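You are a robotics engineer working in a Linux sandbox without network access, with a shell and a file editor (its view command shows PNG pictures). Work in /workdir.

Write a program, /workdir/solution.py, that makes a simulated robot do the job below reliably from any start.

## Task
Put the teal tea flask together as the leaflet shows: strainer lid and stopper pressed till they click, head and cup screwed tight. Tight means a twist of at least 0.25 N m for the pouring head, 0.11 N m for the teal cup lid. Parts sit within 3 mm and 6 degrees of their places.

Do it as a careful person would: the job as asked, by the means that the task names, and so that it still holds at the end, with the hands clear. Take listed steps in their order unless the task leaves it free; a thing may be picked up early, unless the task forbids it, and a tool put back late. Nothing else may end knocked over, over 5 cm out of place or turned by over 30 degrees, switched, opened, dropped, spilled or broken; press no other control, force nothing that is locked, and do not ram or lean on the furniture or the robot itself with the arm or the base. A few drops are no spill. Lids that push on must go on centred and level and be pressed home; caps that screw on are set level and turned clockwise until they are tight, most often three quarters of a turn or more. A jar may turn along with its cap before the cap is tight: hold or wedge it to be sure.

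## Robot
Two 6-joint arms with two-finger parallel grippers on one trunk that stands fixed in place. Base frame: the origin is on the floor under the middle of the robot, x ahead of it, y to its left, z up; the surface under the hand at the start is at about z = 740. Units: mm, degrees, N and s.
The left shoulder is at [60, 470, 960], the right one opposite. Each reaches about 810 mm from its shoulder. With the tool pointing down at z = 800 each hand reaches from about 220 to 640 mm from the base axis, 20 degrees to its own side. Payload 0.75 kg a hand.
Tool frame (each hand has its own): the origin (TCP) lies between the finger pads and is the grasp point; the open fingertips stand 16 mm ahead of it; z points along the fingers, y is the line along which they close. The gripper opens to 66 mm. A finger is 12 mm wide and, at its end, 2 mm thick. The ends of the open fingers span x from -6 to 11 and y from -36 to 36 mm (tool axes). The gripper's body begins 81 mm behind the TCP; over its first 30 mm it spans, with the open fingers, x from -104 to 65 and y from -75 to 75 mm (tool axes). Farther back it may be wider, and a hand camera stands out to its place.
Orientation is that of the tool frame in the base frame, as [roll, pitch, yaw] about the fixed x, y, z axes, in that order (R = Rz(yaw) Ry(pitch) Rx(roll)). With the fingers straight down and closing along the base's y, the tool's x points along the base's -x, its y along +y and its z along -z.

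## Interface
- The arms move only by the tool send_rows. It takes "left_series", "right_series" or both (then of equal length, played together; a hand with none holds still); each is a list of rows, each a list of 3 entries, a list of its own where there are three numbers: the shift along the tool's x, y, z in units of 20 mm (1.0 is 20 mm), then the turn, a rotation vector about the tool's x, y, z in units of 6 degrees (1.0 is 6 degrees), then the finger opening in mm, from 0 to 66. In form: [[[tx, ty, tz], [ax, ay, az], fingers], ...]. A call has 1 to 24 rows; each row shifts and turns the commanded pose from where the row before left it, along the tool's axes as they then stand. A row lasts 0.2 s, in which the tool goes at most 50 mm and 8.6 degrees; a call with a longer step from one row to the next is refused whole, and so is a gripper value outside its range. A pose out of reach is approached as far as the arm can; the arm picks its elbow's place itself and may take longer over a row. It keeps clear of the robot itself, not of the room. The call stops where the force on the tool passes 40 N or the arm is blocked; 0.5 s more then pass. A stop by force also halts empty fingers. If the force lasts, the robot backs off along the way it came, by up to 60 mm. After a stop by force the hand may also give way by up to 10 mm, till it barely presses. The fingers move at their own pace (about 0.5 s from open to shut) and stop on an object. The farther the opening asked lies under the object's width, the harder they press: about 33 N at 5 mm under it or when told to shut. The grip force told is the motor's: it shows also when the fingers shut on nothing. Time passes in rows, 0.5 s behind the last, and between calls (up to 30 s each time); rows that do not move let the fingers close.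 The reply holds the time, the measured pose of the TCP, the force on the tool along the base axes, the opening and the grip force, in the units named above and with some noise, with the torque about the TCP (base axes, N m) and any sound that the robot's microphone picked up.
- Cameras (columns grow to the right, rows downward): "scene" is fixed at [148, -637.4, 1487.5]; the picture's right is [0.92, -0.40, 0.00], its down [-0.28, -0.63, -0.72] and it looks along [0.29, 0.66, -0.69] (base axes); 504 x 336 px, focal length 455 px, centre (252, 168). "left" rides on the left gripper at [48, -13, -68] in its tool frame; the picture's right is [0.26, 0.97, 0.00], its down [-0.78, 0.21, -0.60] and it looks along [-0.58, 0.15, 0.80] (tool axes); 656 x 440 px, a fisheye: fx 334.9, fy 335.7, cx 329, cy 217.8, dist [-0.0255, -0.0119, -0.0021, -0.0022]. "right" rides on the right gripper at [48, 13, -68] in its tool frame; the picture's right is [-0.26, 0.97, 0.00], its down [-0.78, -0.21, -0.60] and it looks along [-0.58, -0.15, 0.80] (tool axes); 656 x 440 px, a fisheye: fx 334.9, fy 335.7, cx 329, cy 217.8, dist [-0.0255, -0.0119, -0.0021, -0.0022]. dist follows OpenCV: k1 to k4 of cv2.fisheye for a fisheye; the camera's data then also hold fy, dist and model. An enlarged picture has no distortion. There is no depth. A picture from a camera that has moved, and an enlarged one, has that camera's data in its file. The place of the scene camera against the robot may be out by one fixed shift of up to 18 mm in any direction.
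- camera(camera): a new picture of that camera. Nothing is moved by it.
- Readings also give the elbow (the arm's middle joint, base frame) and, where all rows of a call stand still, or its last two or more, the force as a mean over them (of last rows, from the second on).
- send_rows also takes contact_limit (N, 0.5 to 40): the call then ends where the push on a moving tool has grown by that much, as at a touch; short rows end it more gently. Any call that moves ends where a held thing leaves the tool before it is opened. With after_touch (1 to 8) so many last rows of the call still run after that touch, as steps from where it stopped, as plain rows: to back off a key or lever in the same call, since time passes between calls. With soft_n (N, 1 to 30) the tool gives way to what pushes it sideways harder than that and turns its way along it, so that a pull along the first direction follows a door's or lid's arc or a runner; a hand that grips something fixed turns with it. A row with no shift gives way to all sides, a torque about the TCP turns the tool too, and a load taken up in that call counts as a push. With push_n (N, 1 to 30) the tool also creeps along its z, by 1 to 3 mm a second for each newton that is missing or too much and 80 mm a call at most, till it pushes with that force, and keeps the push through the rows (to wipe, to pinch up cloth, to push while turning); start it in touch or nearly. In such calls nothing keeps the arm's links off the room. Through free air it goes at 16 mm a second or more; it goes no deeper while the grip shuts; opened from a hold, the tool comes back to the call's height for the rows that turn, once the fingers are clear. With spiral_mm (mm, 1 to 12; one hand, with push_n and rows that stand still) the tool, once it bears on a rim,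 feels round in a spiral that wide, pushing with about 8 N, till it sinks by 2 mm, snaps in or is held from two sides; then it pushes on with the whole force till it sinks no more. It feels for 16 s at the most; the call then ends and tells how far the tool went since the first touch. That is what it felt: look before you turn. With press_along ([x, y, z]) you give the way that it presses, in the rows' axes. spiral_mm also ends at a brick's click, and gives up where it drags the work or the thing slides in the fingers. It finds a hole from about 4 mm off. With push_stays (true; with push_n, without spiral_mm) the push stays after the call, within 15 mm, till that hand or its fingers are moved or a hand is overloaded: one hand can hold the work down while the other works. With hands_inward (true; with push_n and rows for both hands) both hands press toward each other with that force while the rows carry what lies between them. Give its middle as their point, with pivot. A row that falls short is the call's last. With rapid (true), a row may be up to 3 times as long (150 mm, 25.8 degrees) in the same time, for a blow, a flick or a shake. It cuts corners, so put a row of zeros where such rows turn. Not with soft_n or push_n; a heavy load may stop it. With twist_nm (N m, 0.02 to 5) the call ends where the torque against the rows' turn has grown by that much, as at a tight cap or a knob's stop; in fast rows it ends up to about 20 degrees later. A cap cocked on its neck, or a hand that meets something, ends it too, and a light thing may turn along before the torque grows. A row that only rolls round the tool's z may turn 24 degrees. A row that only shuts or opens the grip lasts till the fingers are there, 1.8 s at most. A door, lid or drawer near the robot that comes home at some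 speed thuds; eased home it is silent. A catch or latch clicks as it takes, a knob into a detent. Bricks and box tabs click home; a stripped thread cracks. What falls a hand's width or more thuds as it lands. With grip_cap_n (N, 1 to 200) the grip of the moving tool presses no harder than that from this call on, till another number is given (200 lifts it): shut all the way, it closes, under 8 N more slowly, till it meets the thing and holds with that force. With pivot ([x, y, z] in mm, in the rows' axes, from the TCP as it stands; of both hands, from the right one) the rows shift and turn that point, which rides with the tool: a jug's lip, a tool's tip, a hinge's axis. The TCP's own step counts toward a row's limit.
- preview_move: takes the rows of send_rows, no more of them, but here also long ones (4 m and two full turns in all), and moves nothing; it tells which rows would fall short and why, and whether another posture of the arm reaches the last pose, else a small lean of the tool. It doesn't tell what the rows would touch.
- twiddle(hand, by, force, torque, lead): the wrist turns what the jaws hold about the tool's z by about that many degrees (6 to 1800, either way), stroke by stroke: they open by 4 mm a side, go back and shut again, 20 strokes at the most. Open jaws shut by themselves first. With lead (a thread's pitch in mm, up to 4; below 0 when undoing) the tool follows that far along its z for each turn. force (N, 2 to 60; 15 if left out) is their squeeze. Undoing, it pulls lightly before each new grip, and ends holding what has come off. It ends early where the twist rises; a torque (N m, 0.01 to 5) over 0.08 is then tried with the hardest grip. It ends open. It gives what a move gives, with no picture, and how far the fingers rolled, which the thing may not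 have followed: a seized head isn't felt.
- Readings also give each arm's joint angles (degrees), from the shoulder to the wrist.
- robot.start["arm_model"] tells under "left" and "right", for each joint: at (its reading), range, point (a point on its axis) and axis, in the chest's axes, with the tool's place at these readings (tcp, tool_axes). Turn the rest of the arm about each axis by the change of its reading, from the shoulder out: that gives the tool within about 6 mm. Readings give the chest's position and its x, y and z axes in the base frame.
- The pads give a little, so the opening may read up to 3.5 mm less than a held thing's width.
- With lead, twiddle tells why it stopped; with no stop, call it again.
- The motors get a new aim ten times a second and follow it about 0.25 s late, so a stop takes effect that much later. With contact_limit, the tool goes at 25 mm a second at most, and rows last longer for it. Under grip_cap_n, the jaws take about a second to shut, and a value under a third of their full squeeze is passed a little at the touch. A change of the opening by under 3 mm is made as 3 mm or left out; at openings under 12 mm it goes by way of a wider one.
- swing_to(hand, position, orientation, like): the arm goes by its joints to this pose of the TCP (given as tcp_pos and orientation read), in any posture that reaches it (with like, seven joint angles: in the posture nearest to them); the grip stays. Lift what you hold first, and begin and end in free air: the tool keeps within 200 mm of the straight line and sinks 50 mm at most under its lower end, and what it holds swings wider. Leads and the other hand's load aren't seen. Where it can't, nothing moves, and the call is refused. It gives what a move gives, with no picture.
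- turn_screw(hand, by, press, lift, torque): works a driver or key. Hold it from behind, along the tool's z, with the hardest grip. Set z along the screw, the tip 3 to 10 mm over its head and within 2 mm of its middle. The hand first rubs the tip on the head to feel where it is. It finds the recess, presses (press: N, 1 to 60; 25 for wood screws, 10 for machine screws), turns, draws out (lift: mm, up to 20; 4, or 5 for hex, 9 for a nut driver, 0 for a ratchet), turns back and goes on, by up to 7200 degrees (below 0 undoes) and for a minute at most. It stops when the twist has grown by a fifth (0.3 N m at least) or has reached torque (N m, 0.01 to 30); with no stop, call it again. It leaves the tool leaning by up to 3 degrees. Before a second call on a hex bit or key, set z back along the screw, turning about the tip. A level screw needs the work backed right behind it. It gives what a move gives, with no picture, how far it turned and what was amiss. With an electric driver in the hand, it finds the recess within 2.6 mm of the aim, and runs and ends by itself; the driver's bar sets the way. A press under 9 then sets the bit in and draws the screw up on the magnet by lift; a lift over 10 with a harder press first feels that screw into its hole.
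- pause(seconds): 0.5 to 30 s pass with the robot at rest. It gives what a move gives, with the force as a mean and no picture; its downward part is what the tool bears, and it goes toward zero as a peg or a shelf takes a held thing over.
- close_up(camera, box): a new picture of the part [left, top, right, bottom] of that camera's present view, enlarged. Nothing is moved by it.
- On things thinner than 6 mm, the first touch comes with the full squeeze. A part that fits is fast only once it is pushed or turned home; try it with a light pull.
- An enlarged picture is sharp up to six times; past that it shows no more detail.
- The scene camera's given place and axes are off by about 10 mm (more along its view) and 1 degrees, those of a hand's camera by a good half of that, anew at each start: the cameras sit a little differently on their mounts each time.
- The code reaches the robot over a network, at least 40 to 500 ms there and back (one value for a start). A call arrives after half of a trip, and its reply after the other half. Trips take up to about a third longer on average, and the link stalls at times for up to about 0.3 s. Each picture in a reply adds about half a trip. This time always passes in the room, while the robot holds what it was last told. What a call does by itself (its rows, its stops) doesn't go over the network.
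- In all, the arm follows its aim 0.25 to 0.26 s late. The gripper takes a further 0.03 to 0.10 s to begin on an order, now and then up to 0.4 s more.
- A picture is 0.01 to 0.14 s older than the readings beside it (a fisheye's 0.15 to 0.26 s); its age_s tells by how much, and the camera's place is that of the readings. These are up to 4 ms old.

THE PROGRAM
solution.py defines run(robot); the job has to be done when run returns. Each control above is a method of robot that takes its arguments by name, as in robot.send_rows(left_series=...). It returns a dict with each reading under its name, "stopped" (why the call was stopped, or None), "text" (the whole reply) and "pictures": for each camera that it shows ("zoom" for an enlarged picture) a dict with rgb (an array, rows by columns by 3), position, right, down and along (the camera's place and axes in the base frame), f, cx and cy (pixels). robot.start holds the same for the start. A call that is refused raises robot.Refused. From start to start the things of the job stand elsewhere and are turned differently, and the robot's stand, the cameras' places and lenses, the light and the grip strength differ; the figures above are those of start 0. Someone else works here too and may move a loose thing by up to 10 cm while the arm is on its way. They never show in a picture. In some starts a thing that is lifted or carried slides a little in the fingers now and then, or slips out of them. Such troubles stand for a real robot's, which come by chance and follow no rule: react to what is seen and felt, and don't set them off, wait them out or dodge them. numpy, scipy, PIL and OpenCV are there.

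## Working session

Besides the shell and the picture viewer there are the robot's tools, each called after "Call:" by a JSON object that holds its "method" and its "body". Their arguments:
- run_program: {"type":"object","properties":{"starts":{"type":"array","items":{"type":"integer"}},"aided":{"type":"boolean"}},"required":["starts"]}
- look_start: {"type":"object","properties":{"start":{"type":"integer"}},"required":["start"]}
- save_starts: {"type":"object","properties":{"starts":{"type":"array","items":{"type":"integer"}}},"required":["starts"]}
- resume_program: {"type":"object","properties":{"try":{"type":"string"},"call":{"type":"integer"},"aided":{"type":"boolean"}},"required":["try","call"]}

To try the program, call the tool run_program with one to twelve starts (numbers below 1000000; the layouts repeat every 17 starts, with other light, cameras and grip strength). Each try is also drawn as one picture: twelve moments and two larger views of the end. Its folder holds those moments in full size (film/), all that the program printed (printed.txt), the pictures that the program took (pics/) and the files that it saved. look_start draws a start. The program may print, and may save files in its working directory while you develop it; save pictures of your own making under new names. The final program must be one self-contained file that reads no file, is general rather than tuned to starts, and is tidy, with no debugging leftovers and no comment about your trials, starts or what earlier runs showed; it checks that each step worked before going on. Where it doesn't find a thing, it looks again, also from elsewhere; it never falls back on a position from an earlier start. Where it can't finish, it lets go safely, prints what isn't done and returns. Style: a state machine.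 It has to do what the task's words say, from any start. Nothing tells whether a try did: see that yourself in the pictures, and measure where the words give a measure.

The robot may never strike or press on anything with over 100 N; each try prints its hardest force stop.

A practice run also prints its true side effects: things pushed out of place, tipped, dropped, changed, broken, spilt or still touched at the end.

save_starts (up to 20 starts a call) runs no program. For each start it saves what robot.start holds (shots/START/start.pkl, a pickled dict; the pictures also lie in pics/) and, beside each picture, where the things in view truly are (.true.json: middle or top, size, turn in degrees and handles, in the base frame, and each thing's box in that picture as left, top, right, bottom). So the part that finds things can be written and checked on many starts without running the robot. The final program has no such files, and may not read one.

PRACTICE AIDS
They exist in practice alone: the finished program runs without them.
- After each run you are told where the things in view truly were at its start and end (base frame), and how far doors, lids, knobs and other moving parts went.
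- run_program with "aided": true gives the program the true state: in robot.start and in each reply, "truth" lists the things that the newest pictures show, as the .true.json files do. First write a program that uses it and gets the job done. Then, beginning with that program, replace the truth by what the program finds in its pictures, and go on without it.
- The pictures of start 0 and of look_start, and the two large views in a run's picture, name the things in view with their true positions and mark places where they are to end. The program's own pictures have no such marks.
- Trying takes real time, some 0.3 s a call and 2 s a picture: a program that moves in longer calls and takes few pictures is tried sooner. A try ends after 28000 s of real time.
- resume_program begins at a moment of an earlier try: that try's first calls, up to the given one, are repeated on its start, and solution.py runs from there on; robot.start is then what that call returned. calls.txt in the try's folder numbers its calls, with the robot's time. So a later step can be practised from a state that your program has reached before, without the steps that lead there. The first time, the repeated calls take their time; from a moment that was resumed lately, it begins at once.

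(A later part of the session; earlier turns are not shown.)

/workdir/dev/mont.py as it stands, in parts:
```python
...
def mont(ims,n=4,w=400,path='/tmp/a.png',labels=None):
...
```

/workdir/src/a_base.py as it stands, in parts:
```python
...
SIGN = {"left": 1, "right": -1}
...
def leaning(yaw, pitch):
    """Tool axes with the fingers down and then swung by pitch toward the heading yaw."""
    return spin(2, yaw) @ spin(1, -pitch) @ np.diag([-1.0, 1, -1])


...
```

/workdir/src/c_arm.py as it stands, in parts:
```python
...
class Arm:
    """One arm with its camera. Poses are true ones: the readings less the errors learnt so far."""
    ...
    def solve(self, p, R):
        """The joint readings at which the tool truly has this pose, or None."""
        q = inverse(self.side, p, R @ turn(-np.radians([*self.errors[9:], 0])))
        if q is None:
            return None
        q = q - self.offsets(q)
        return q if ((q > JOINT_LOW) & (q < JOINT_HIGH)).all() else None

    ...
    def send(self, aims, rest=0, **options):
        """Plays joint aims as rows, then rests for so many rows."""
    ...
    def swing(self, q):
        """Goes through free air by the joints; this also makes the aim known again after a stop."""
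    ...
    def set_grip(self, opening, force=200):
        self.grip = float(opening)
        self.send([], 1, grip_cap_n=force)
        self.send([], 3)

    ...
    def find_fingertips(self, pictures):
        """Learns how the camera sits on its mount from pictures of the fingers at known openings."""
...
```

```bash
cd /workdir && cat src/b_vision.py
```

```text
# -------------------------------------------------------------------- shapes

class Shape:
    """A turned part: its outline as (radius, height) corners, and the corners that show as lines."""

    def __init__(self, outline, lines=()):
        self.outline = np.array(outline, float)
        self.lines = lines
        self.step = np.roll(self.outline, -1, 0) - self.outline
        self.normal = unit(np.c_[self.step[:, 1], -self.step[:, 0]])
        before = np.roll(self.step, 1, 0)
        self.convex = before[:, 0] * self.step[:, 1] - before[:, 1] * self.step[:, 0] > 1e-9
        self.radius, self.height = self.outline.max(0)


def tube(outer, inner, height, bevel, lines=()):
    return Shape([(inner + bevel, 0), (outer - bevel, 0), (outer, bevel), (outer, height - bevel),
                  (outer - bevel, height), (inner + bevel, height), (inner, height - bevel),
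                  (inner, bevel)], lines)


SHAPES = {
    "flask body": Shape([(0, 0), (28.0, 0), (28.8, 0.8), (28.8, 8.65), (28.0, 9.45), (25.8, 9.45),
                         (25.8, 98.75), (24.4, 100.15), (21.15, 100.15), (21.15, 110.4), (21.3, 110.9),
                         (21.3, 122.8), (20.1, 124), (18.6, 124), (17.7, 123.1), (17.7, 10), (0, 10)],
                        (5, 8, 14)),
    "grip sleeve": tube(29.5, 26.4, 49.85, 0.87, (3, 6)),
    "orange seal": tube(26.0, 21.7, 4.1, 0.55),
    "carry ring": tube(27.5, 21.9, 5.8, 0.63),
    "leaf basket": Shape([(0, 0), (15.9, 0), (16.6, 0.7), (16.6, 49.55), (19.8, 49.55), (20.5, 50.25),
                          (20.5, 59.2), (19.8, 59.9), (15.35, 59.9), (14.55, 59.1), (14.55, 3), (0, 3)], (9,)),
    "strainer lid": Shape([(0, 0), (13.3, 0), (14.15, 0.85), (14.15, 5.7), (19.65, 5.7), (20.5, 6.55),
                           (20.5, 8.35), (19.65, 9.2), (6.43, 9.2), (6.43, 20.1), (5.6, 20.95), (0, 20.95)],
                          (8,)),
    "pouring head": Shape([(0, 0), (27.5, 0), (28.7, 1.2), (28.7, 15.85), (27.5, 17.0), (24.65, 17.0),
                           (24.65, 47.2), (23.45, 48.4), (11.85, 48.4), (10.8, 47.35), (10.8, 10), (0, 10)],
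                          (9,)),
    "red stopper": Shape([(0, 0), (9.3, 0), (10.1, 0.8), (10.1, 6.6), (14.2, 6.6), (15.0, 7.45),
                          (15.0, 17.5), (14.2, 18.3), (0, 18.3)]),
    "cup lid": Shape([(0, 0), (28.5, 0), (29.0, 0.5), (29.0, 4.6), (29.0, 48.65), (26.8, 50.85), (0, 50.85)],
                     (3,)),
}


class Solid:
    """A shape at a place: the middle of its underside, and its axis."""

    def __init__(self, shape, foot, axis=UP):
        self.shape, self.foot, self.axis = shape, np.array(foot, float), unit(np.array(axis, float))
        across = unit(np.cross(self.axis, [1, 0, 0] if abs(self.axis[0]) < 0.8 else [0, 1, 0]))
        self.frame = np.c_[across, np.cross(self.axis, across), self.axis]
        self.middle = self.at(shape.height / 2)
        self.score = 0.0

    def at(self, height):
        return self.foot + self.axis * height

    def carried(self, p, R):
        """The same solid after the frame in which it is given has gone to p, R."""
        return Solid(self.shape, p + R @ self.foot, R @ self.axis)

    def within(self, p, R):
        return self.carried(-R.T @ p, R.T)

    def moved(self, shift, lean=(0, 0)):
        axis = turn(self.frame[:, :2] @ lean) @ self.axis
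        return Solid(self.shape, self.middle + shift - axis * self.shape.height / 2, axis)

    def hides(self, eye, points, gap=0.35):
        """Which of the points lie behind this solid as seen from the eye."""
        shape = self.shape
        rays = (eye - points) @ self.frame
        length = np.linalg.norm(rays, axis=1, keepdims=True)
        ox, oy, oz = ((points - self.foot) @ self.frame).T[:, :, None]
        dx, dy, dz = (rays / length).T[:, :, None]
        faces = (shape.outline[:, 0] > 0) | (shape.step[:, 0] != 0)
        (r0, z0), (dr, dh) = shape.outline[faces].T, shape.step[faces].T
        flat = np.abs(dh) < 1e-6
        with np.errstate(all="ignore"):
            t = (z0[flat] - oz) / dz
            hits = [(t, (np.hypot(ox + t * dx, oy + t * dy) - r0[flat]) / dr[flat])]
            slope = dr[~flat] / dh[~flat]
            radius = r0[~flat] + slope * (oz - z0[~flat])
            a = dx * dx + dy * dy - (slope * dz) ** 2
            b = ox * dx + oy * dy - radius * slope * dz
            root = np.sqrt(b * b - a * (ox * ox + oy * oy - radius * radius))
            for t in ((root - b) / a, (-root - b) / a):
                hits.append((t, (oz + t * dz - z0[~flat]) / dh[~flat]))
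            return np.any([((t > gap) & (t < length) & (u > 0) & (u < 1)).any(1) for t, u in hits], 0)

    def contour(self, eye, gap=1.5):
        """Points and tangents of the edges that the eye sees."""
        shape, seen_from = self.shape, (eye - self.foot) @ self.frame
        away, facing = max(np.hypot(*seen_from[:2]), 1e-6), np.arctan2(seen_from[1], seen_from[0])
        points, tangents = [], []
        for i, (r, z) in enumerate(shape.outline):
            before, after, step = shape.normal[i - 1], shape.normal[i], shape.step[i]
            if r > 0 and (shape.convex[i] or i in shape.lines):
                a = np.linspace(0, 2 * np.pi, int(2 * np.pi * r / gap) + 4, endpoint=False)
                sight = np.c_[away * np.cos(a - facing) - r, np.full(len(a), seen_from[2] - z)]
                first, second = sight @ before > 0, sight @ after > 0
                a = a[first | second if i in shape.lines else first != second]
                points.append(np.c_[r * np.cos(a), r * np.sin(a), np.full(len(a), z)])
                tangents.append(np.c_[-np.sin(a), np.cos(a), 0 * a])
            if after[0] > 0.3 and np.hypot(*step) > 2.5:
                cosine = (r - after[1] * (seen_from[2] - z) / after[0]) / away
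                count = int(np.hypot(*step) / gap) + 1
                line = shape.outline[i] + ((np.arange(count) + 0.5) / count)[:, None] * step
                for a in facing + np.arccos(cosine) * np.array([1, -1]) if abs(cosine) < 1 else ():
                    outward = np.array([np.cos(a), np.sin(a)])
                    points.append(np.c_[line[:, :1] * outward, line[:, 1]])
                    tangents.append(np.tile(unit(np.r_[step[0] * outward, step[1]]), (count, 1)))
        points = np.vstack(points) @ self.frame.T + self.foot
        shown = ~self.hides(eye, points)
        return points[shown], np.vstack(tangents)[shown] @ self.frame.T


class Block:
    """A convex body that may stand in the way of a look."""

    def __init__(self, corners):
        self.planes = ConvexHull(corners).equations

    def hides(self, eye, points):
        start = points @ self.planes[:, :3].T + self.planes[:, 3]
        change = self.planes[:, :3] @ eye + self.planes[:, 3] - start
        with np.errstate(all="ignore"):
            t = -start / change
        enter = np.where(change < 0, t, 0).max(1).clip(0)
        return enter < np.where(change > 0, t, 1).min(1).clip(None, 1)


# -------------------------------------------------------------------- vision

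class View:
    """A picture with its camera's place and axes, and the bodies that may hide things in it."""

    def __init__(self, picture, eye, axes, screens=()):
        self.picture, self.eye, self.axes, self.screens = picture, eye, axes, list(screens)
        self.f = picture["f"]
        self.image = cv2.GaussianBlur(16 * np.sqrt(picture["rgb"].astype(np.float32) + 6), (0, 0), 0.8)

    def project(self, points):
        x, y, z = ((np.atleast_2d(points) - self.eye) @ self.axes.T).T
        lens = self.picture
        if "dist" in lens:
            r = np.hypot(x, y) + 1e-9
            angle = np.arctan2(r, z)
            scale = angle * np.polyval([*lens["dist"][::-1], 1], angle ** 2) / r
        else:
            scale = 1 / np.maximum(z, 1)
        return np.c_[lens["cx"] + self.f * scale * x, lens["cy"] + lens.get("fy", self.f) * scale * y] - 0.5

    def inside(self, pixels, margin=4):
        size = np.array(self.image.shape[1::-1])
        return ((pixels > margin) & (pixels < size - 1 - margin)).all(-1)

    def shows(self, points):
        shown = self.inside(self.project(points))
        for screen in self.screens:
            shown &= ~screen.hides(self.eye, points)
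        return shown

    def sample(self, pixels, image=None):
        pixels = pixels.astype(np.float32)
        return cv2.remap(self.image if image is None else image, pixels[..., 0], pixels[..., 1],
                         cv2.INTER_LINEAR, borderMode=cv2.BORDER_REPLICATE)

    def trace(self, points, tangents):
        """Pixels of edge points, and the directions along and across the edge there."""
        pixels = self.project(points)
        along = unit(self.project(points + 0.05 * tangents) - pixels)
        return pixels, along, np.c_[along[:, 1], -along[:, 0]]

    def edges(self, points, tangents, motions, reach):
        """Picture edges across each point: their offsets, their weights, and how motions shift the point."""
        pixels, along, across = self.trace(points, tangents)
        offsets = np.arange(-reach - 2, reach + 2.1, 0.5)
        grid = pixels[:, None] + offsets[None, :, None] * across[:, None]
        profile = sum(self.sample(grid + k * along[:, None]) for k in (-3, -1.5, 0, 1.5, 3)) / 5
        slope = 2 * np.linalg.norm(gaussian_filter1d(profile, 1.2, axis=1, order=1), axis=2)
        left, mid, right = slope[:, 3:-5], slope[:, 4:-4], slope[:, 5:-3]
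        peak = (mid > left) & (mid >= right) & (mid > 1.5)
        places = offsets[4:-4] + peak * 0.25 * (left - right) / np.minimum(left - 2 * mid + right, -1e-6)
        rates = [((self.project(points + 1e-3 * m) - pixels) * across).sum(1) * 1e3 for m in motions]
        return places, peak * mid / (mid + 6), np.array(rates).T

    def edge_maps(self, shrink, blur=0.8):
        """For twelve directions, how clearly an edge lies across that direction at each pixel."""
        small = cv2.resize(self.image, None, fx=1 / shrink, fy=1 / shrink, interpolation=cv2.INTER_AREA)
        gx, gy = cv2.Sobel(small, cv2.CV_32F, 1, 0) / 8, cv2.Sobel(small, cv2.CV_32F, 0, 1) / 8
        size = np.sqrt((gx * gx + gy * gy).sum(2)) + 1e-3
        shares = [np.linalg.norm(gx * np.cos(a) + gy * np.sin(a), axis=2) / size
                  for a in np.arange(12, dtype=np.float32) * np.pi / 12]
        return np.array([cv2.GaussianBlur(s ** 6 * size / (size + 4), (0, 0), blur) for s in shares])


def direction_bins(across):
    return np.round(np.arctan2(across[:, 1], across[:, 0]) / np.pi * 12).astype(int) % 12


def snap(places, weights, rates, width, prior, offset):
    """The small motion that lays model edges on picture edges, and the share of points that then fit."""
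    motion = np.zeros(rates.shape[1])
    for _ in range(5):
        near = weights * np.exp(-0.5 * ((places - (rates @ motion)[:, None]) / width) ** 2)
        total = near.sum(1)
        trust = total / (total + 0.15) * near.max(1)
        pulled = rates.T * trust / (10 * width ** 2)
        motion = np.linalg.solve(pulled @ rates + np.diag(prior),
                                 pulled @ ((near * places).sum(1) / (total + 1e-9)) - prior * offset)
    near = weights * np.exp(-0.5 * (places - (rates @ motion)[:, None]) ** 2)
    return motion, (near.max(1) > 0.2).mean()


def visible_contour(view, solid, gap=1.5):
    points, tangents = solid.contour(view.eye, gap)
    shown = view.shows(points)
    return points[shown], tangents[shown]


def search(view, solid, span, depth=0.1):
    """Slides the solid across the picture by up to span, and nearer or farther, to where it matches best."""
    points, tangents = visible_contour(view, solid, 2.0)
    if len(points) < 12:
        return solid
    pixels, _, across = view.trace(points, tangents)
    seen, centre = view.axes @ (solid.middle - view.eye), view.project(solid.middle)[0]
    shrink = 3
    reach = int(span * view.f / seen[2] / shrink) + 1
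    pad = reach + 60
    maps = np.pad(view.edge_maps(shrink), ((0, 0), (pad, pad), (pad, pad)))
    best = (-1, 1, np.zeros(2))
    for scale in np.arange(1 - depth, 1.001 + depth, 0.02):
        cells = np.round((centre + (pixels - centre) * scale + 0.5) / shrink - 0.5).astype(int) + pad
        total = sum(maps[k, y - reach:y + reach + 1, x - reach:x + reach + 1]
                    for (x, y), k in zip(cells, direction_bins(across)))
        if total.max() > best[0]:
            best = (total.max(), scale, np.array(np.unravel_index(total.argmax(), total.shape))[::-1] - reach)
    _, scale, shift = best
    seen = np.r_[seen[:2] + shift * shrink * seen[2] / view.f, seen[2]] / scale
    return solid.moved(view.eye + seen @ view.axes - solid.middle)


def fit(view, solid, slack=6.0):
    """Lays the solid's edges on the picture's; slack is how far its axis may be off, in degrees."""
    first_axis, score = solid.axis, 0.0
    prior = np.r_[0.01, 0.01, 0.01, np.full(2, np.radians(slack) ** -2)]
    for reach, width in ((14, 6), (10, 4), (8, 2.5), (5, 1.5), (4, 1), (3, 0.7)):
        points, tangents = visible_contour(view, solid)
        if len(points) < 20:
            score = 0.0
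            break
        motions = [*np.eye(3), *(np.cross(solid.frame[:, k], points - solid.middle) for k in (0, 1))]
        offset = np.r_[0, 0, 0, np.cross(first_axis, solid.axis) @ solid.frame[:, :2]]
        motion, score = snap(*view.edges(points, tangents, motions, reach), width, prior, offset)
        solid = solid.moved(motion[:3], motion[3:])
    solid.score = score
    return solid
```

```bash
cd /workdir && cat src/c_arm.py && cat dev/expE.py && cat dev/build.py
```

```text
# ---------------------------------------------------------------------- arms

OPEN = 66.0
PINCH = np.array([3.3, 0.0, 13.0])      # where the fingertips bear, in the tool frame
STIFFNESS = np.array([100.0, 280, 230, 80, 100, 10])    # N m for each radian
CAMERA_PLACE = {side: np.array([47.5, -12.5 * sign, -67.25]) for side, sign in SIGN.items()}
CAMERA_AXES = {side: Rotation.from_matrix([[0.2567 * sign, 0.9665, 0], [-0.7751, 0.206 * sign, -0.5973],
                                           [-0.5773, 0.1531 * sign, 0.802]]).as_matrix()
               for side, sign in SIGN.items()}
# One finger, y counted from its gripping face: the corners of its tip, then points farther back.
FINGER = np.array([[8.0, 0, 15.95], [8.45, 1.85, 15.7], [-1.4, -0.1, 15.7], [-21.3, 5.55, -40],
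                   [17.8, 22.3, -30], [17.1, 5.0, -30], [-1.4, 1.85, 15.7], [-21.3, 26, -40]])
FINGER_ROOT = np.array([[x, y, z] for x, z in ((17, -30), (34, -48), (34, -75), (-32, -75), (-21, -40))
                        for y in (8, 33)], float)


def finger_points(points, which, opening):
    return (points + [0, opening / 2, 0]) * [1, which, 1]


def finger_edges(opening):
    """Points on the outlines of both fingers, with tangents that have the finger on one side."""
    points, tangents = [], []
    for which in (-1, 1):
        corners = finger_points(FINGER, which, opening)
        for a, b, first, last, count, way in ((0, 2, 0.1, 0.9, 14, 1), (2, 3, 0.02, 0.8, 30, 1),
                                              (1, 4, 0.03, 0.8, 26, -1)):
            line = corners[b] - corners[a]
            points.append(corners[a] + np.linspace(first, last, count)[:, None] * line)
            tangents.append(np.tile(unit(line) * way * which, (count, 1)))
    return np.vstack(points), np.vstack(tangents)


def lag(side, q, ways):
    """By how much the joints stay off their aims after moving the given ways (-1, 0 or 1)."""
    lever = gravity_levers(side, q)
    sag = np.array([0, 0.08 + 2.9 * lever[1], 0.25, 0, 0.05 + 1.7 * lever[4], 0])
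    friction = np.array([0.12, 0.42 + 1.3 * lever[1], 0.3, 0.18, 0.2, 0.2])
    return sag - friction * ways


class Arm:
    """One arm with its camera. Poses are true ones: the readings less the errors learnt so far."""

    def __init__(self, robot, side):
        self.robot, self.side = robot, side
        self.errors = np.zeros(11)      # six joint offsets, three sags, two leans of the tool
        self.mount = np.zeros(6)        # how the camera sits off its given place
        self.grip, self.ways = OPEN, np.zeros(6)
        self.lens = robot.start["pictures"][side]
        self.read(robot.start)
        self.aim = self.q.copy()

    def read(self, reply):
        q = np.delete(reply[self.side + "_joint angles"], 2) * self.mirror()
        rates = np.radians(jacobian(self.side, q))
        miss = reply[self.side + "_tcp_pos"] - forward(self.side, q)[0]
        self.q = q + rates.T @ np.linalg.solve(rates @ rates.T + 4 * np.eye(3), miss)
        self.width = reply[self.side + "_gripper_width"]
        self.force = np.array(reply.get(self.side + "_mean force", reply[self.side + "_contact_force"]))
        self.torque = np.array(reply[self.side + "_torque"])
        self.reply = reply

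    def mirror(self):
        return np.array([-SIGN[self.side], 1, 1, -SIGN[self.side], 1, -SIGN[self.side]])

    def offsets(self, q):
        offsets = self.errors[:6].copy()
        offsets[[1, 2, 4]] += self.errors[6:9] * gravity_levers(self.side, q)[[1, 2, 4]]
        return offsets

    def pose(self, q=None):
        q = self.q if q is None else q
        p, R = forward(self.side, q + self.offsets(q))
        return p, R @ turn(np.radians([*self.errors[9:], 0]))

    def solve(self, p, R):
        """The joint readings at which the tool truly has this pose, or None."""
        q = inverse(self.side, p, R @ turn(-np.radians([*self.errors[9:], 0])))
        if q is None:
            return None
        q = q - self.offsets(q)
        return q if ((q > JOINT_LOW) & (q < JOINT_HIGH)).all() else None

    def joints_for(self, p, R):
        q = self.solve(p, R)
        if q is None:
            raise Trouble(f"a pose is out of the {self.side} arm's reach")
        return q

    # moving

    def send(self, aims, rest=0, **options):
        """Plays joint aims as rows, then rests for so many rows."""
        rows = []
        for aim in aims:
            (p0, R0), (p1, R1) = forward(self.side, self.aim), forward(self.side, aim)
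            angle = Rotation.from_matrix(R0.T @ R1).magnitude()
            count = int(max(np.linalg.norm(p1 - p0) / 40, np.degrees(angle) / 7.5)) + 1
            for between in np.linspace(self.aim, aim, count + 1)[1:]:
                p1, R1 = forward(self.side, between)
                roll = Rotation.from_matrix(R0.T @ R1).as_rotvec(degrees=True)
                rows.append([(R0.T @ (p1 - p0) / 20).tolist(), (roll / 6).tolist(), self.grip])
                p0, R0 = p1, R1
            self.aim = np.array(aim)
        rows += [[[0, 0, 0], [0, 0, 0], self.grip]] * rest
        for first in range(0, len(rows), 24):
            self.read(self.robot.send_rows(**{self.side + "_series": rows[first:first + 24]}, **options))
            if self.reply["stopped"]:
                print("   STOP", self.side, self.reply["stopped"])  #D
                self.aim, self.ways = self.q.copy(), np.zeros(6)
                return False
        return True

    def swing(self, q):
        """Goes through free air by the joints; this also makes the aim known again after a stop."""
        self.ways = np.sign(q - self.q) * (np.abs(q - self.q) > 0.5)
        aim = q - lag(self.side, q, self.ways)
        p, R = forward(self.side, aim)
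        try:
            self.read(self.robot.swing_to(
                hand=self.side, position=p.tolist(), like=np.insert(aim * self.mirror(), 2, 0).tolist(),
                orientation=Rotation.from_matrix(R).as_euler("xyz", degrees=True).tolist()))
        except self.robot.Refused as refusal:
            raise Trouble(f"the {self.side} arm refused a move: {refusal}") from None
        self.aim = aim
        if self.reply["stopped"]:
            self.aim = self.q.copy()
            raise Trouble(f"the {self.side} arm was stopped on its way")

    def glide(self, p, R=None, step=12.0, rest=2, **options):
        """Goes in a straight line; each joint's aim leads by that joint's friction."""
        p0, R0 = self.pose()
        roll = Rotation.from_matrix(R0.T @ (R0 if R is None else R)).as_rotvec()
        count = int(max(np.linalg.norm(p - p0) / step, np.degrees(np.linalg.norm(roll)) / 6)) + 1
        path = np.array([self.q] + [self.joints_for(p0 + (p - p0) * u, R0 @ turn(roll * u))
                                    for u in np.linspace(0, 1, count + 1)[1:]])
        ways = np.clip(np.diff(path, axis=0) * count / 0.4, -1, 1)
        aims = [q - lag(self.side, q, w) for q, w in zip(path, [ways[0], *ways])]
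        self.ways = ways[-1]
        return self.send(aims, rest, **options)

    def set_grip(self, opening, force=200):
        self.grip = float(opening)
        self.send([], 1, grip_cap_n=force)
        self.send([], 3)

    # looking

    def view(self, picture, screens=()):
        """Gives a picture of this arm's camera its true place, with the fingers as screens."""
        given_R = np.array([picture["right"], picture["down"], picture["along"]]).T @ CAMERA_AXES[self.side]
        given_R = Rotation.from_matrix(given_R).as_matrix()
        (read_p, read_R), (true_p, true_R) = forward(self.side, self.q), self.pose()
        fix = true_R @ read_R.T
        p = true_p + fix @ (picture["position"] - given_R @ CAMERA_PLACE[self.side] - read_p)
        view = self.view_from(p, fix @ given_R, picture, screens)
        view.screens += [Block(finger_points(piece, which, self.width) @ view.R.T + p)
                         for piece in (FINGER, FINGER_ROOT) for which in (-1, 1)]
        return view

    def view_from(self, p, R, picture, screens=()):
        view = View(picture, p + R @ (CAMERA_PLACE[self.side] + self.mount[:3]),
                    CAMERA_AXES[self.side] @ turn(self.mount[3:]).T @ R.T, screens)
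        view.p, view.R = p, R
        return view

    def look(self, solids, margin, screens=()):
        """An enlarged picture of the solids with so much room round them."""
        wide = self.view_from(*self.pose(), self.lens)
        ring = np.array([[np.cos(a), np.sin(a), 0] for a in np.radians(np.arange(0, 360, 30))])
        pixels = wide.project(np.vstack([s.at(z) + (s.shape.radius + margin) * ring for s in solids
                                         for z in (-margin / 2, s.shape.height + margin / 2)]))
        size = np.array(wide.image.shape[1::-1])
        low = np.clip(pixels.min(0), [50, 0], size - [110, 60])
        high = np.clip(pixels.max(0), low + 60, size - [50, 0])
        box = [int(v) for v in (*low, *high)]
        return self.view(self.robot.close_up(camera=self.side, box=box)["pictures"]["zoom"], screens)

    def find_fingertips(self, pictures):
        """Learns how the camera sits on its mount from pictures of the fingers at known openings."""
        self.mount = np.zeros(6)
        steps = np.arange(-22.5, 23, 1.5)
        shifts = np.stack(np.meshgrid(steps, steps, steps), -1).reshape(-1, 3)
        votes = 0
        for picture, opening in pictures:
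            view, (points, tangents) = self.view_from(np.zeros(3), np.eye(3), picture), finger_edges(opening)
            grey = cv2.GaussianBlur(np.log(picture["rgb"].sum(2, dtype=np.float32) + 30), (0, 0), view.f / 130)
            slope = np.dstack([cv2.Sobel(grey, cv2.CV_32F, *d) for d in ((1, 0), (0, 1))]) * view.f / 1040
            for point, tangent in zip(points[::2], tangents[::2]):
                pixels, _, across = view.trace(point - shifts, tangent)
                inside = view.inside(pixels)
                found = slope[tuple((pixels * inside[:, None]).round().astype(int).T[::-1])]
                size = np.linalg.norm(found, axis=1) + 1e-6
                votes = votes + inside * (-(found * across).sum(1) / size).clip(0) ** 8 * size / (size + 0.1)
        self.mount[:3] = shifts[votes.argmax()]
        prior = 1 / np.array([8, 8, 8, 0.008, 0.008, 0.008]) ** 2
        for reach, width in ((10, 4), (6, 2), (4, 1), (3, 0.7)):
            found = []
            for picture, opening in pictures:
                view, (points, tangents) = self.view_from(np.zeros(3), np.eye(3), picture), finger_edges(opening)
                shown = view.shows(points)
                motions = [*-np.eye(3), *(np.cross(points[shown] - view.eye, axis) for axis in np.eye(3))]
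                found.append(view.edges(points[shown], tangents[shown], motions, reach))
            motion, score = snap(*(np.vstack(part) for part in zip(*found)), width, prior, self.mount)
            self.mount += motion
        return score


def run(robot):
    np.set_printoptions(linewidth=200,suppress=True,precision=2)
    a=Arm(robot,'left'); b=Arm(robot,'right'); b.swing(b.solve(np.array([280,-400,1020.]),leaning(0,0)))
    rng=np.random.default_rng(0); P=np.array([320,0,920.]); R=leaning(-60,0)
    for comp,rest,gain in((0,8,1),(.4,8,.8),(.7,8,.8),(.4,2,.8),(0,16,1)):
        E=[]
        for k in range(8):
            T=P+np.r_[rng.uniform(-10,10,2),0]; a.swing(a.solve(T+[0,0,50],R)); a.glide(T,R,rest=rest); out=[]; ee=[]
            for it in range(6):
                p,Rm=a.pose(); out.append('%5.2f %5.2f %4.1f (%.2f)'%(*(p-T),tilt(-Rm[:,2]))); ee.append(np.hypot(*(p-T)[:2]))
                if it==5: break
                tcp,_,pts,axes=chain('left',a.q); J=np.vstack([np.radians(jacobian('left',a.q)),axes.T])
                e=np.r_[T-p,Rotation.from_matrix(R@Rm.T).as_rotvec(degrees=True)]; W=1/np.array([.2,.2,2.5,.4,.4,2])**2
                dq=np.linalg.solve((J.T*W)@J+np.diag(1/np.array([.2,.05,.5,.3,.5,.01])**2),(J.T*W)@e); dq[1]=0
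                w=np.where(np.abs(dq)>.03,np.sign(dq),a.ways)
                a.send([a.aim+gain*dq-comp*(lag('left',a.q,w)-lag('left',a.q,a.ways))],rest); a.ways=w
            E.append(ee)
            if k<3: print(' | '.join(out))
        E=np.array(E); print('==',comp,rest,gain,'median',np.median(E,0),'best',np.sort(E.min(1)))
import sys,glob
# usage: build.py [extra files...]  (dev build) | build.py final
args=sys.argv[1:]
final=args==['final']
fs=sorted(glob.glob('/workdir/src/[a-y]_*.py'))
if not final and args and args[0].startswith('upto='): fs=[f for f in fs if f.split('/')[-1][0]<=args[0][5]]; args=args[1:]
s=''.join(open(f).read() for f in fs+([] if final else args))
if final: s=''.join(l for l in s.splitlines(True) if not l.rstrip().endswith('#D'))
open('/workdir/solution.py','w').write(s.rstrip()+'\n')
compile(s,'solution.py','exec')
```

View /workdir/start0/pics/000_scene.png

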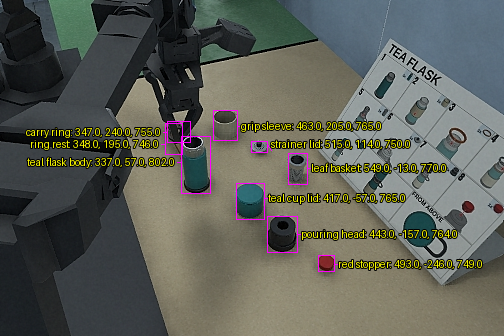

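View /workdir/start0/pics/000_right.png

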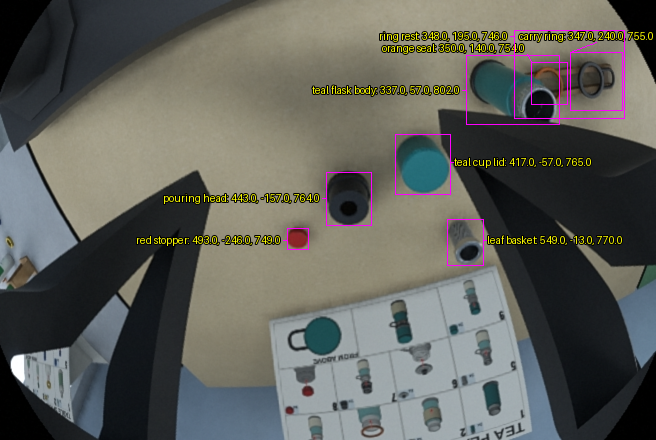

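```bash
cd /workdir && ls runs/007_start0 runs/007_start0/pics | head -60; cat dev/mont.py; python3 - <<'E'
import pickle
for n in range(17):
    import json,glob
    T={}
    for f in glob.glob(f'shots/{n}/pics/*.true.json')+glob.glob(f'shots/{n}/*.true.json'):
        d=json.load(open(f))
        if n==0: print(f,str(d)[:600])
        break
E
```

```text
runs/007_start0:
calls.txt
film
film.png
log.pkl
pics
printed.txt
solution.py

runs/007_start0/pics:
000_left.json
000_left.png
000_right.json
000_right.png
000_scene.json
000_scene.png
005_left.json
005_left.png
006_zoom.json
006_zoom.png
008_left.json
008_left.png
009_zoom.json
009_zoom.png
012_right.json
012_right.png
013_zoom.json
013_zoom.png
015_right.json
015_right.png
016_zoom.json
016_zoom.png
020_zoom.json
020_zoom.png
021_zoom.json
021_zoom.png
026_zoom.json
026_zoom.png
027_zoom.json
027_zoom.png
032_zoom.json
032_zoom.png
033_zoom.json
033_zoom.png
038_zoom.json
038_zoom.png
039_zoom.json
039_zoom.png
044_zoom.json
044_zoom.png
045_zoom.json
045_zoom.png
050_zoom.json
050_zoom.png
051_zoom.json
051_zoom.png
056_zoom.json
056_zoom.png
057_zoom.json
057_zoom.png
import cv2,numpy as np
def mont(ims,n=4,w=400,path='/tmp/a.png',labels=None):
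    out=[]
    for i,m in enumerate(ims):
        h=int(round(w*m.shape[0]/m.shape[1])); m=cv2.resize(np.ascontiguousarray(m),(w,h),interpolation=cv2.INTER_AREA if m.shape[1]>=w else cv2.INTER_CUBIC)
        if labels: cv2.putText(m,str(labels[i]),(4,16),0,.5,(255,255,0),1,cv2.LINE_AA)
        out.append(m)
    rows=[]
    for i in range(0,len(out),n):
        r=out[i:i+n];H=max(m.shape[0] for m in r)
        r=[np.pad(m,((0,H-m.shape[0]),(0,0),(0,0))) for m in r]
        while len(r)<n: r.append(r[0]*0)
        rows.append(np.hstack(r))
    cv2.imwrite(path,np.vstack(rows)[:,:,::-1])
shots/0/pics/000_scene.true.json {'time_s': 0.0, 'things': [{'name': 'teal flask body', 'centre': [337.0, 57.0, 802.0], 'size': [58.0, 58.0, 124.0], 'yaw': -6.0, 'tilt': 0, 'foot_top_z': [740.0, 864.0], 'box': [181, 136, 210, 193]}, {'name': 'grip sleeve', 'centre': [463.0, 205.0, 765.0], 'size': [59.0, 59.0, 50.0], 'yaw': 173.0, 'tilt': 0, 'foot_top_z': [740.0, 790.0], 'box': [213, 110, 237, 140]}, {'name': 'orange seal', 'centre': [350.0, 140.0, 754.0], 'size': [52.0, 52.0, 4.0], 'yaw': -88.0, 'tilt': 0, 'foot_top_z': [752.0, 756.0]}, {'name': 'carry ring', 'centre': [347.0, 240.0, 755.0], 'size': [84.0, 55.0, 6.0], 'yaw': 
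```

```bash
cd /workdir && python3 - <<'E'
import pickle,sys
sys.path.insert(0,'dev')
from mont import mont
ims=[];L=[]
for n in range(0,17,1):
    s=pickle.load(open(f'shots/{n}/start.pkl','rb'))
    k='left' if n%2 else 'right'
    ims.append(s['pictures'][k]['rgb']);L.append(f'{n} {k}')
mont(ims[:16],4,480,'/tmp/a.png',L)
print(s.keys(), s['pictures']['left'].keys())
E
```

```text
dict_keys(['stopped', 'text', 't', 'left_tcp_pos', 'left_orientation', 'left_contact_force', 'left_torque', 'left_gripper_width', 'left_grasp_force', 'left_joint angles', 'left_elbow', 'right_tcp_pos', 'right_orientation', 'right_contact_force', 'right_torque', 'right_gripper_width', 'right_grasp_force', 'right_joint angles', 'right_elbow', 'chest position', 'chest axes', 'pictures', 'arm_model']) dict_keys(['position', 'right', 'down', 'along', 'f', 'cx', 'cy', 'fy', 'dist', 'model', 'age_s', 'rgb'])
```

View /tmp/a.png

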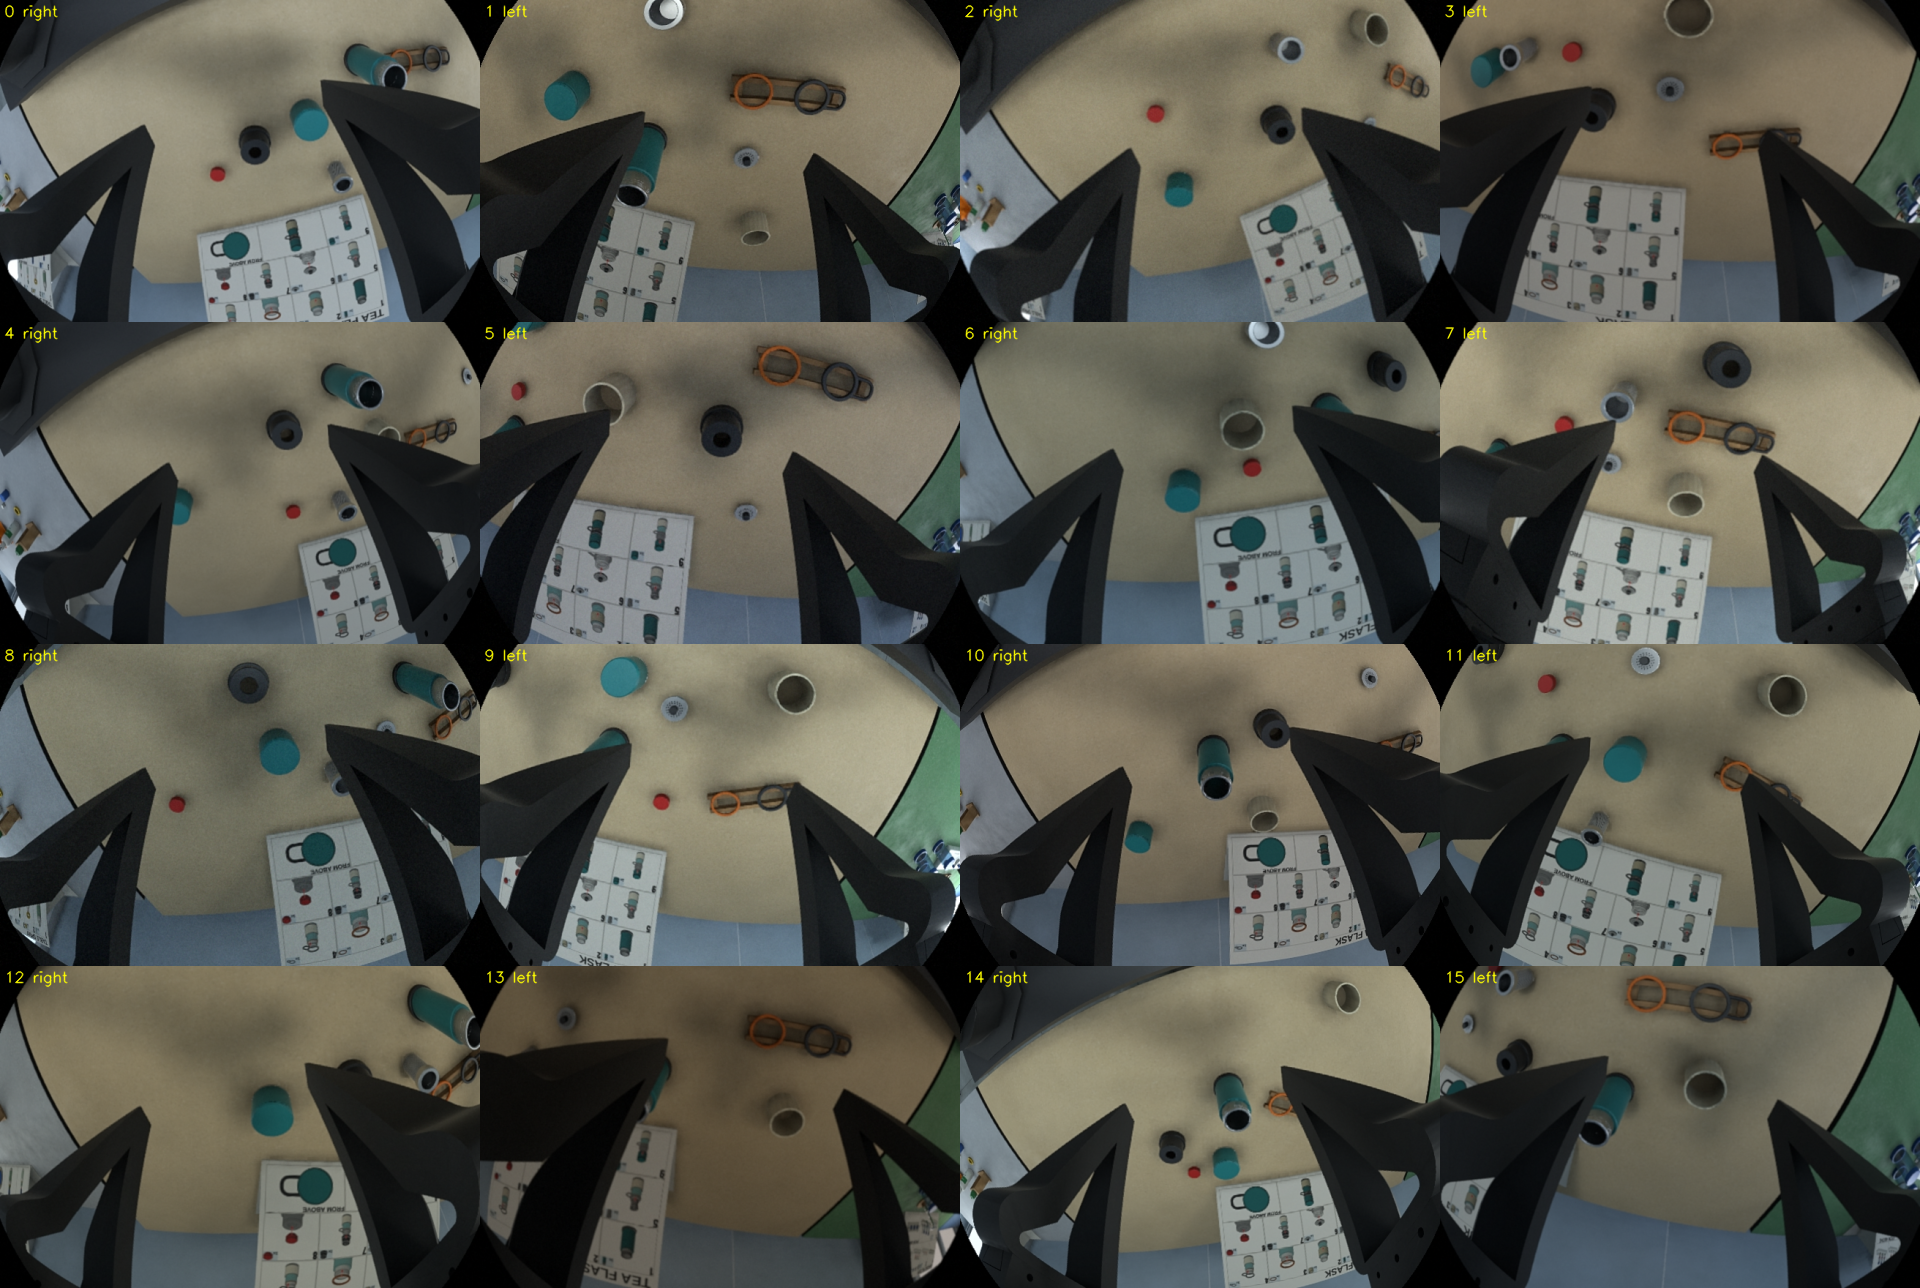

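```bash
cd /workdir && cat > dev/expF.py <<'E'


def run(robot):
    import pickle
    np.set_printoptions(linewidth=200,suppress=True,precision=2)
    arms={s:Arm(robot,s) for s in SIGN}; log=dict(tips={},views=[],truth={})
    def tr(r):
        for t in r.get('truth',[]): log['truth'].setdefault(t['name'],t)
    def park(a): a.swing(a.solve(np.array([290,430*SIGN[a.side],1030.]),leaning(0,0)))
    tr(robot.start)
    for s,a in arms.items():
        park(a); pics=[]
        for o in (30,66):
            a.set_grip(o); r=robot.close_up(camera=s,box=[160,90,500,330]); pics.append((r['pictures']['zoom'],a.width))
        sc=a.find_fingertips(pics); print(s,sc,a.mount[:3],np.degrees(a.mount[3:]),[p[1] for p in pics]); log['tips'][s]=pics
    for s,a in arms.items():
        g=SIGN[s]
        for x,y,z,yaw,pitch in ((330,330,1040,10,-8),(450,260,1020,-80,0),(340,110,1040,-10,0),(330,20,1010,-60,5),(470,120,1040,20,5)):
            q=a.solve(np.array([x,y*g,z*1.]),leaning(yaw*g,pitch))
            if q is None: print('no',x,y); continue
            a.swing(q); a.send([],2)
            r=robot.camera(camera=s); tr(r); 
            if 'left_tcp_pos' in r: print('has readings')
            log['views'].append(dict(side=s,q=a.q.copy(),width=a.width,pic=r['pictures'][s])); print(s,a.q)
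        park(a)
    pickle.dump(log,open('log.pkl','wb'))
E
python3 dev/build.py upto=c dev/expF.py
```

```text
(no output)
```

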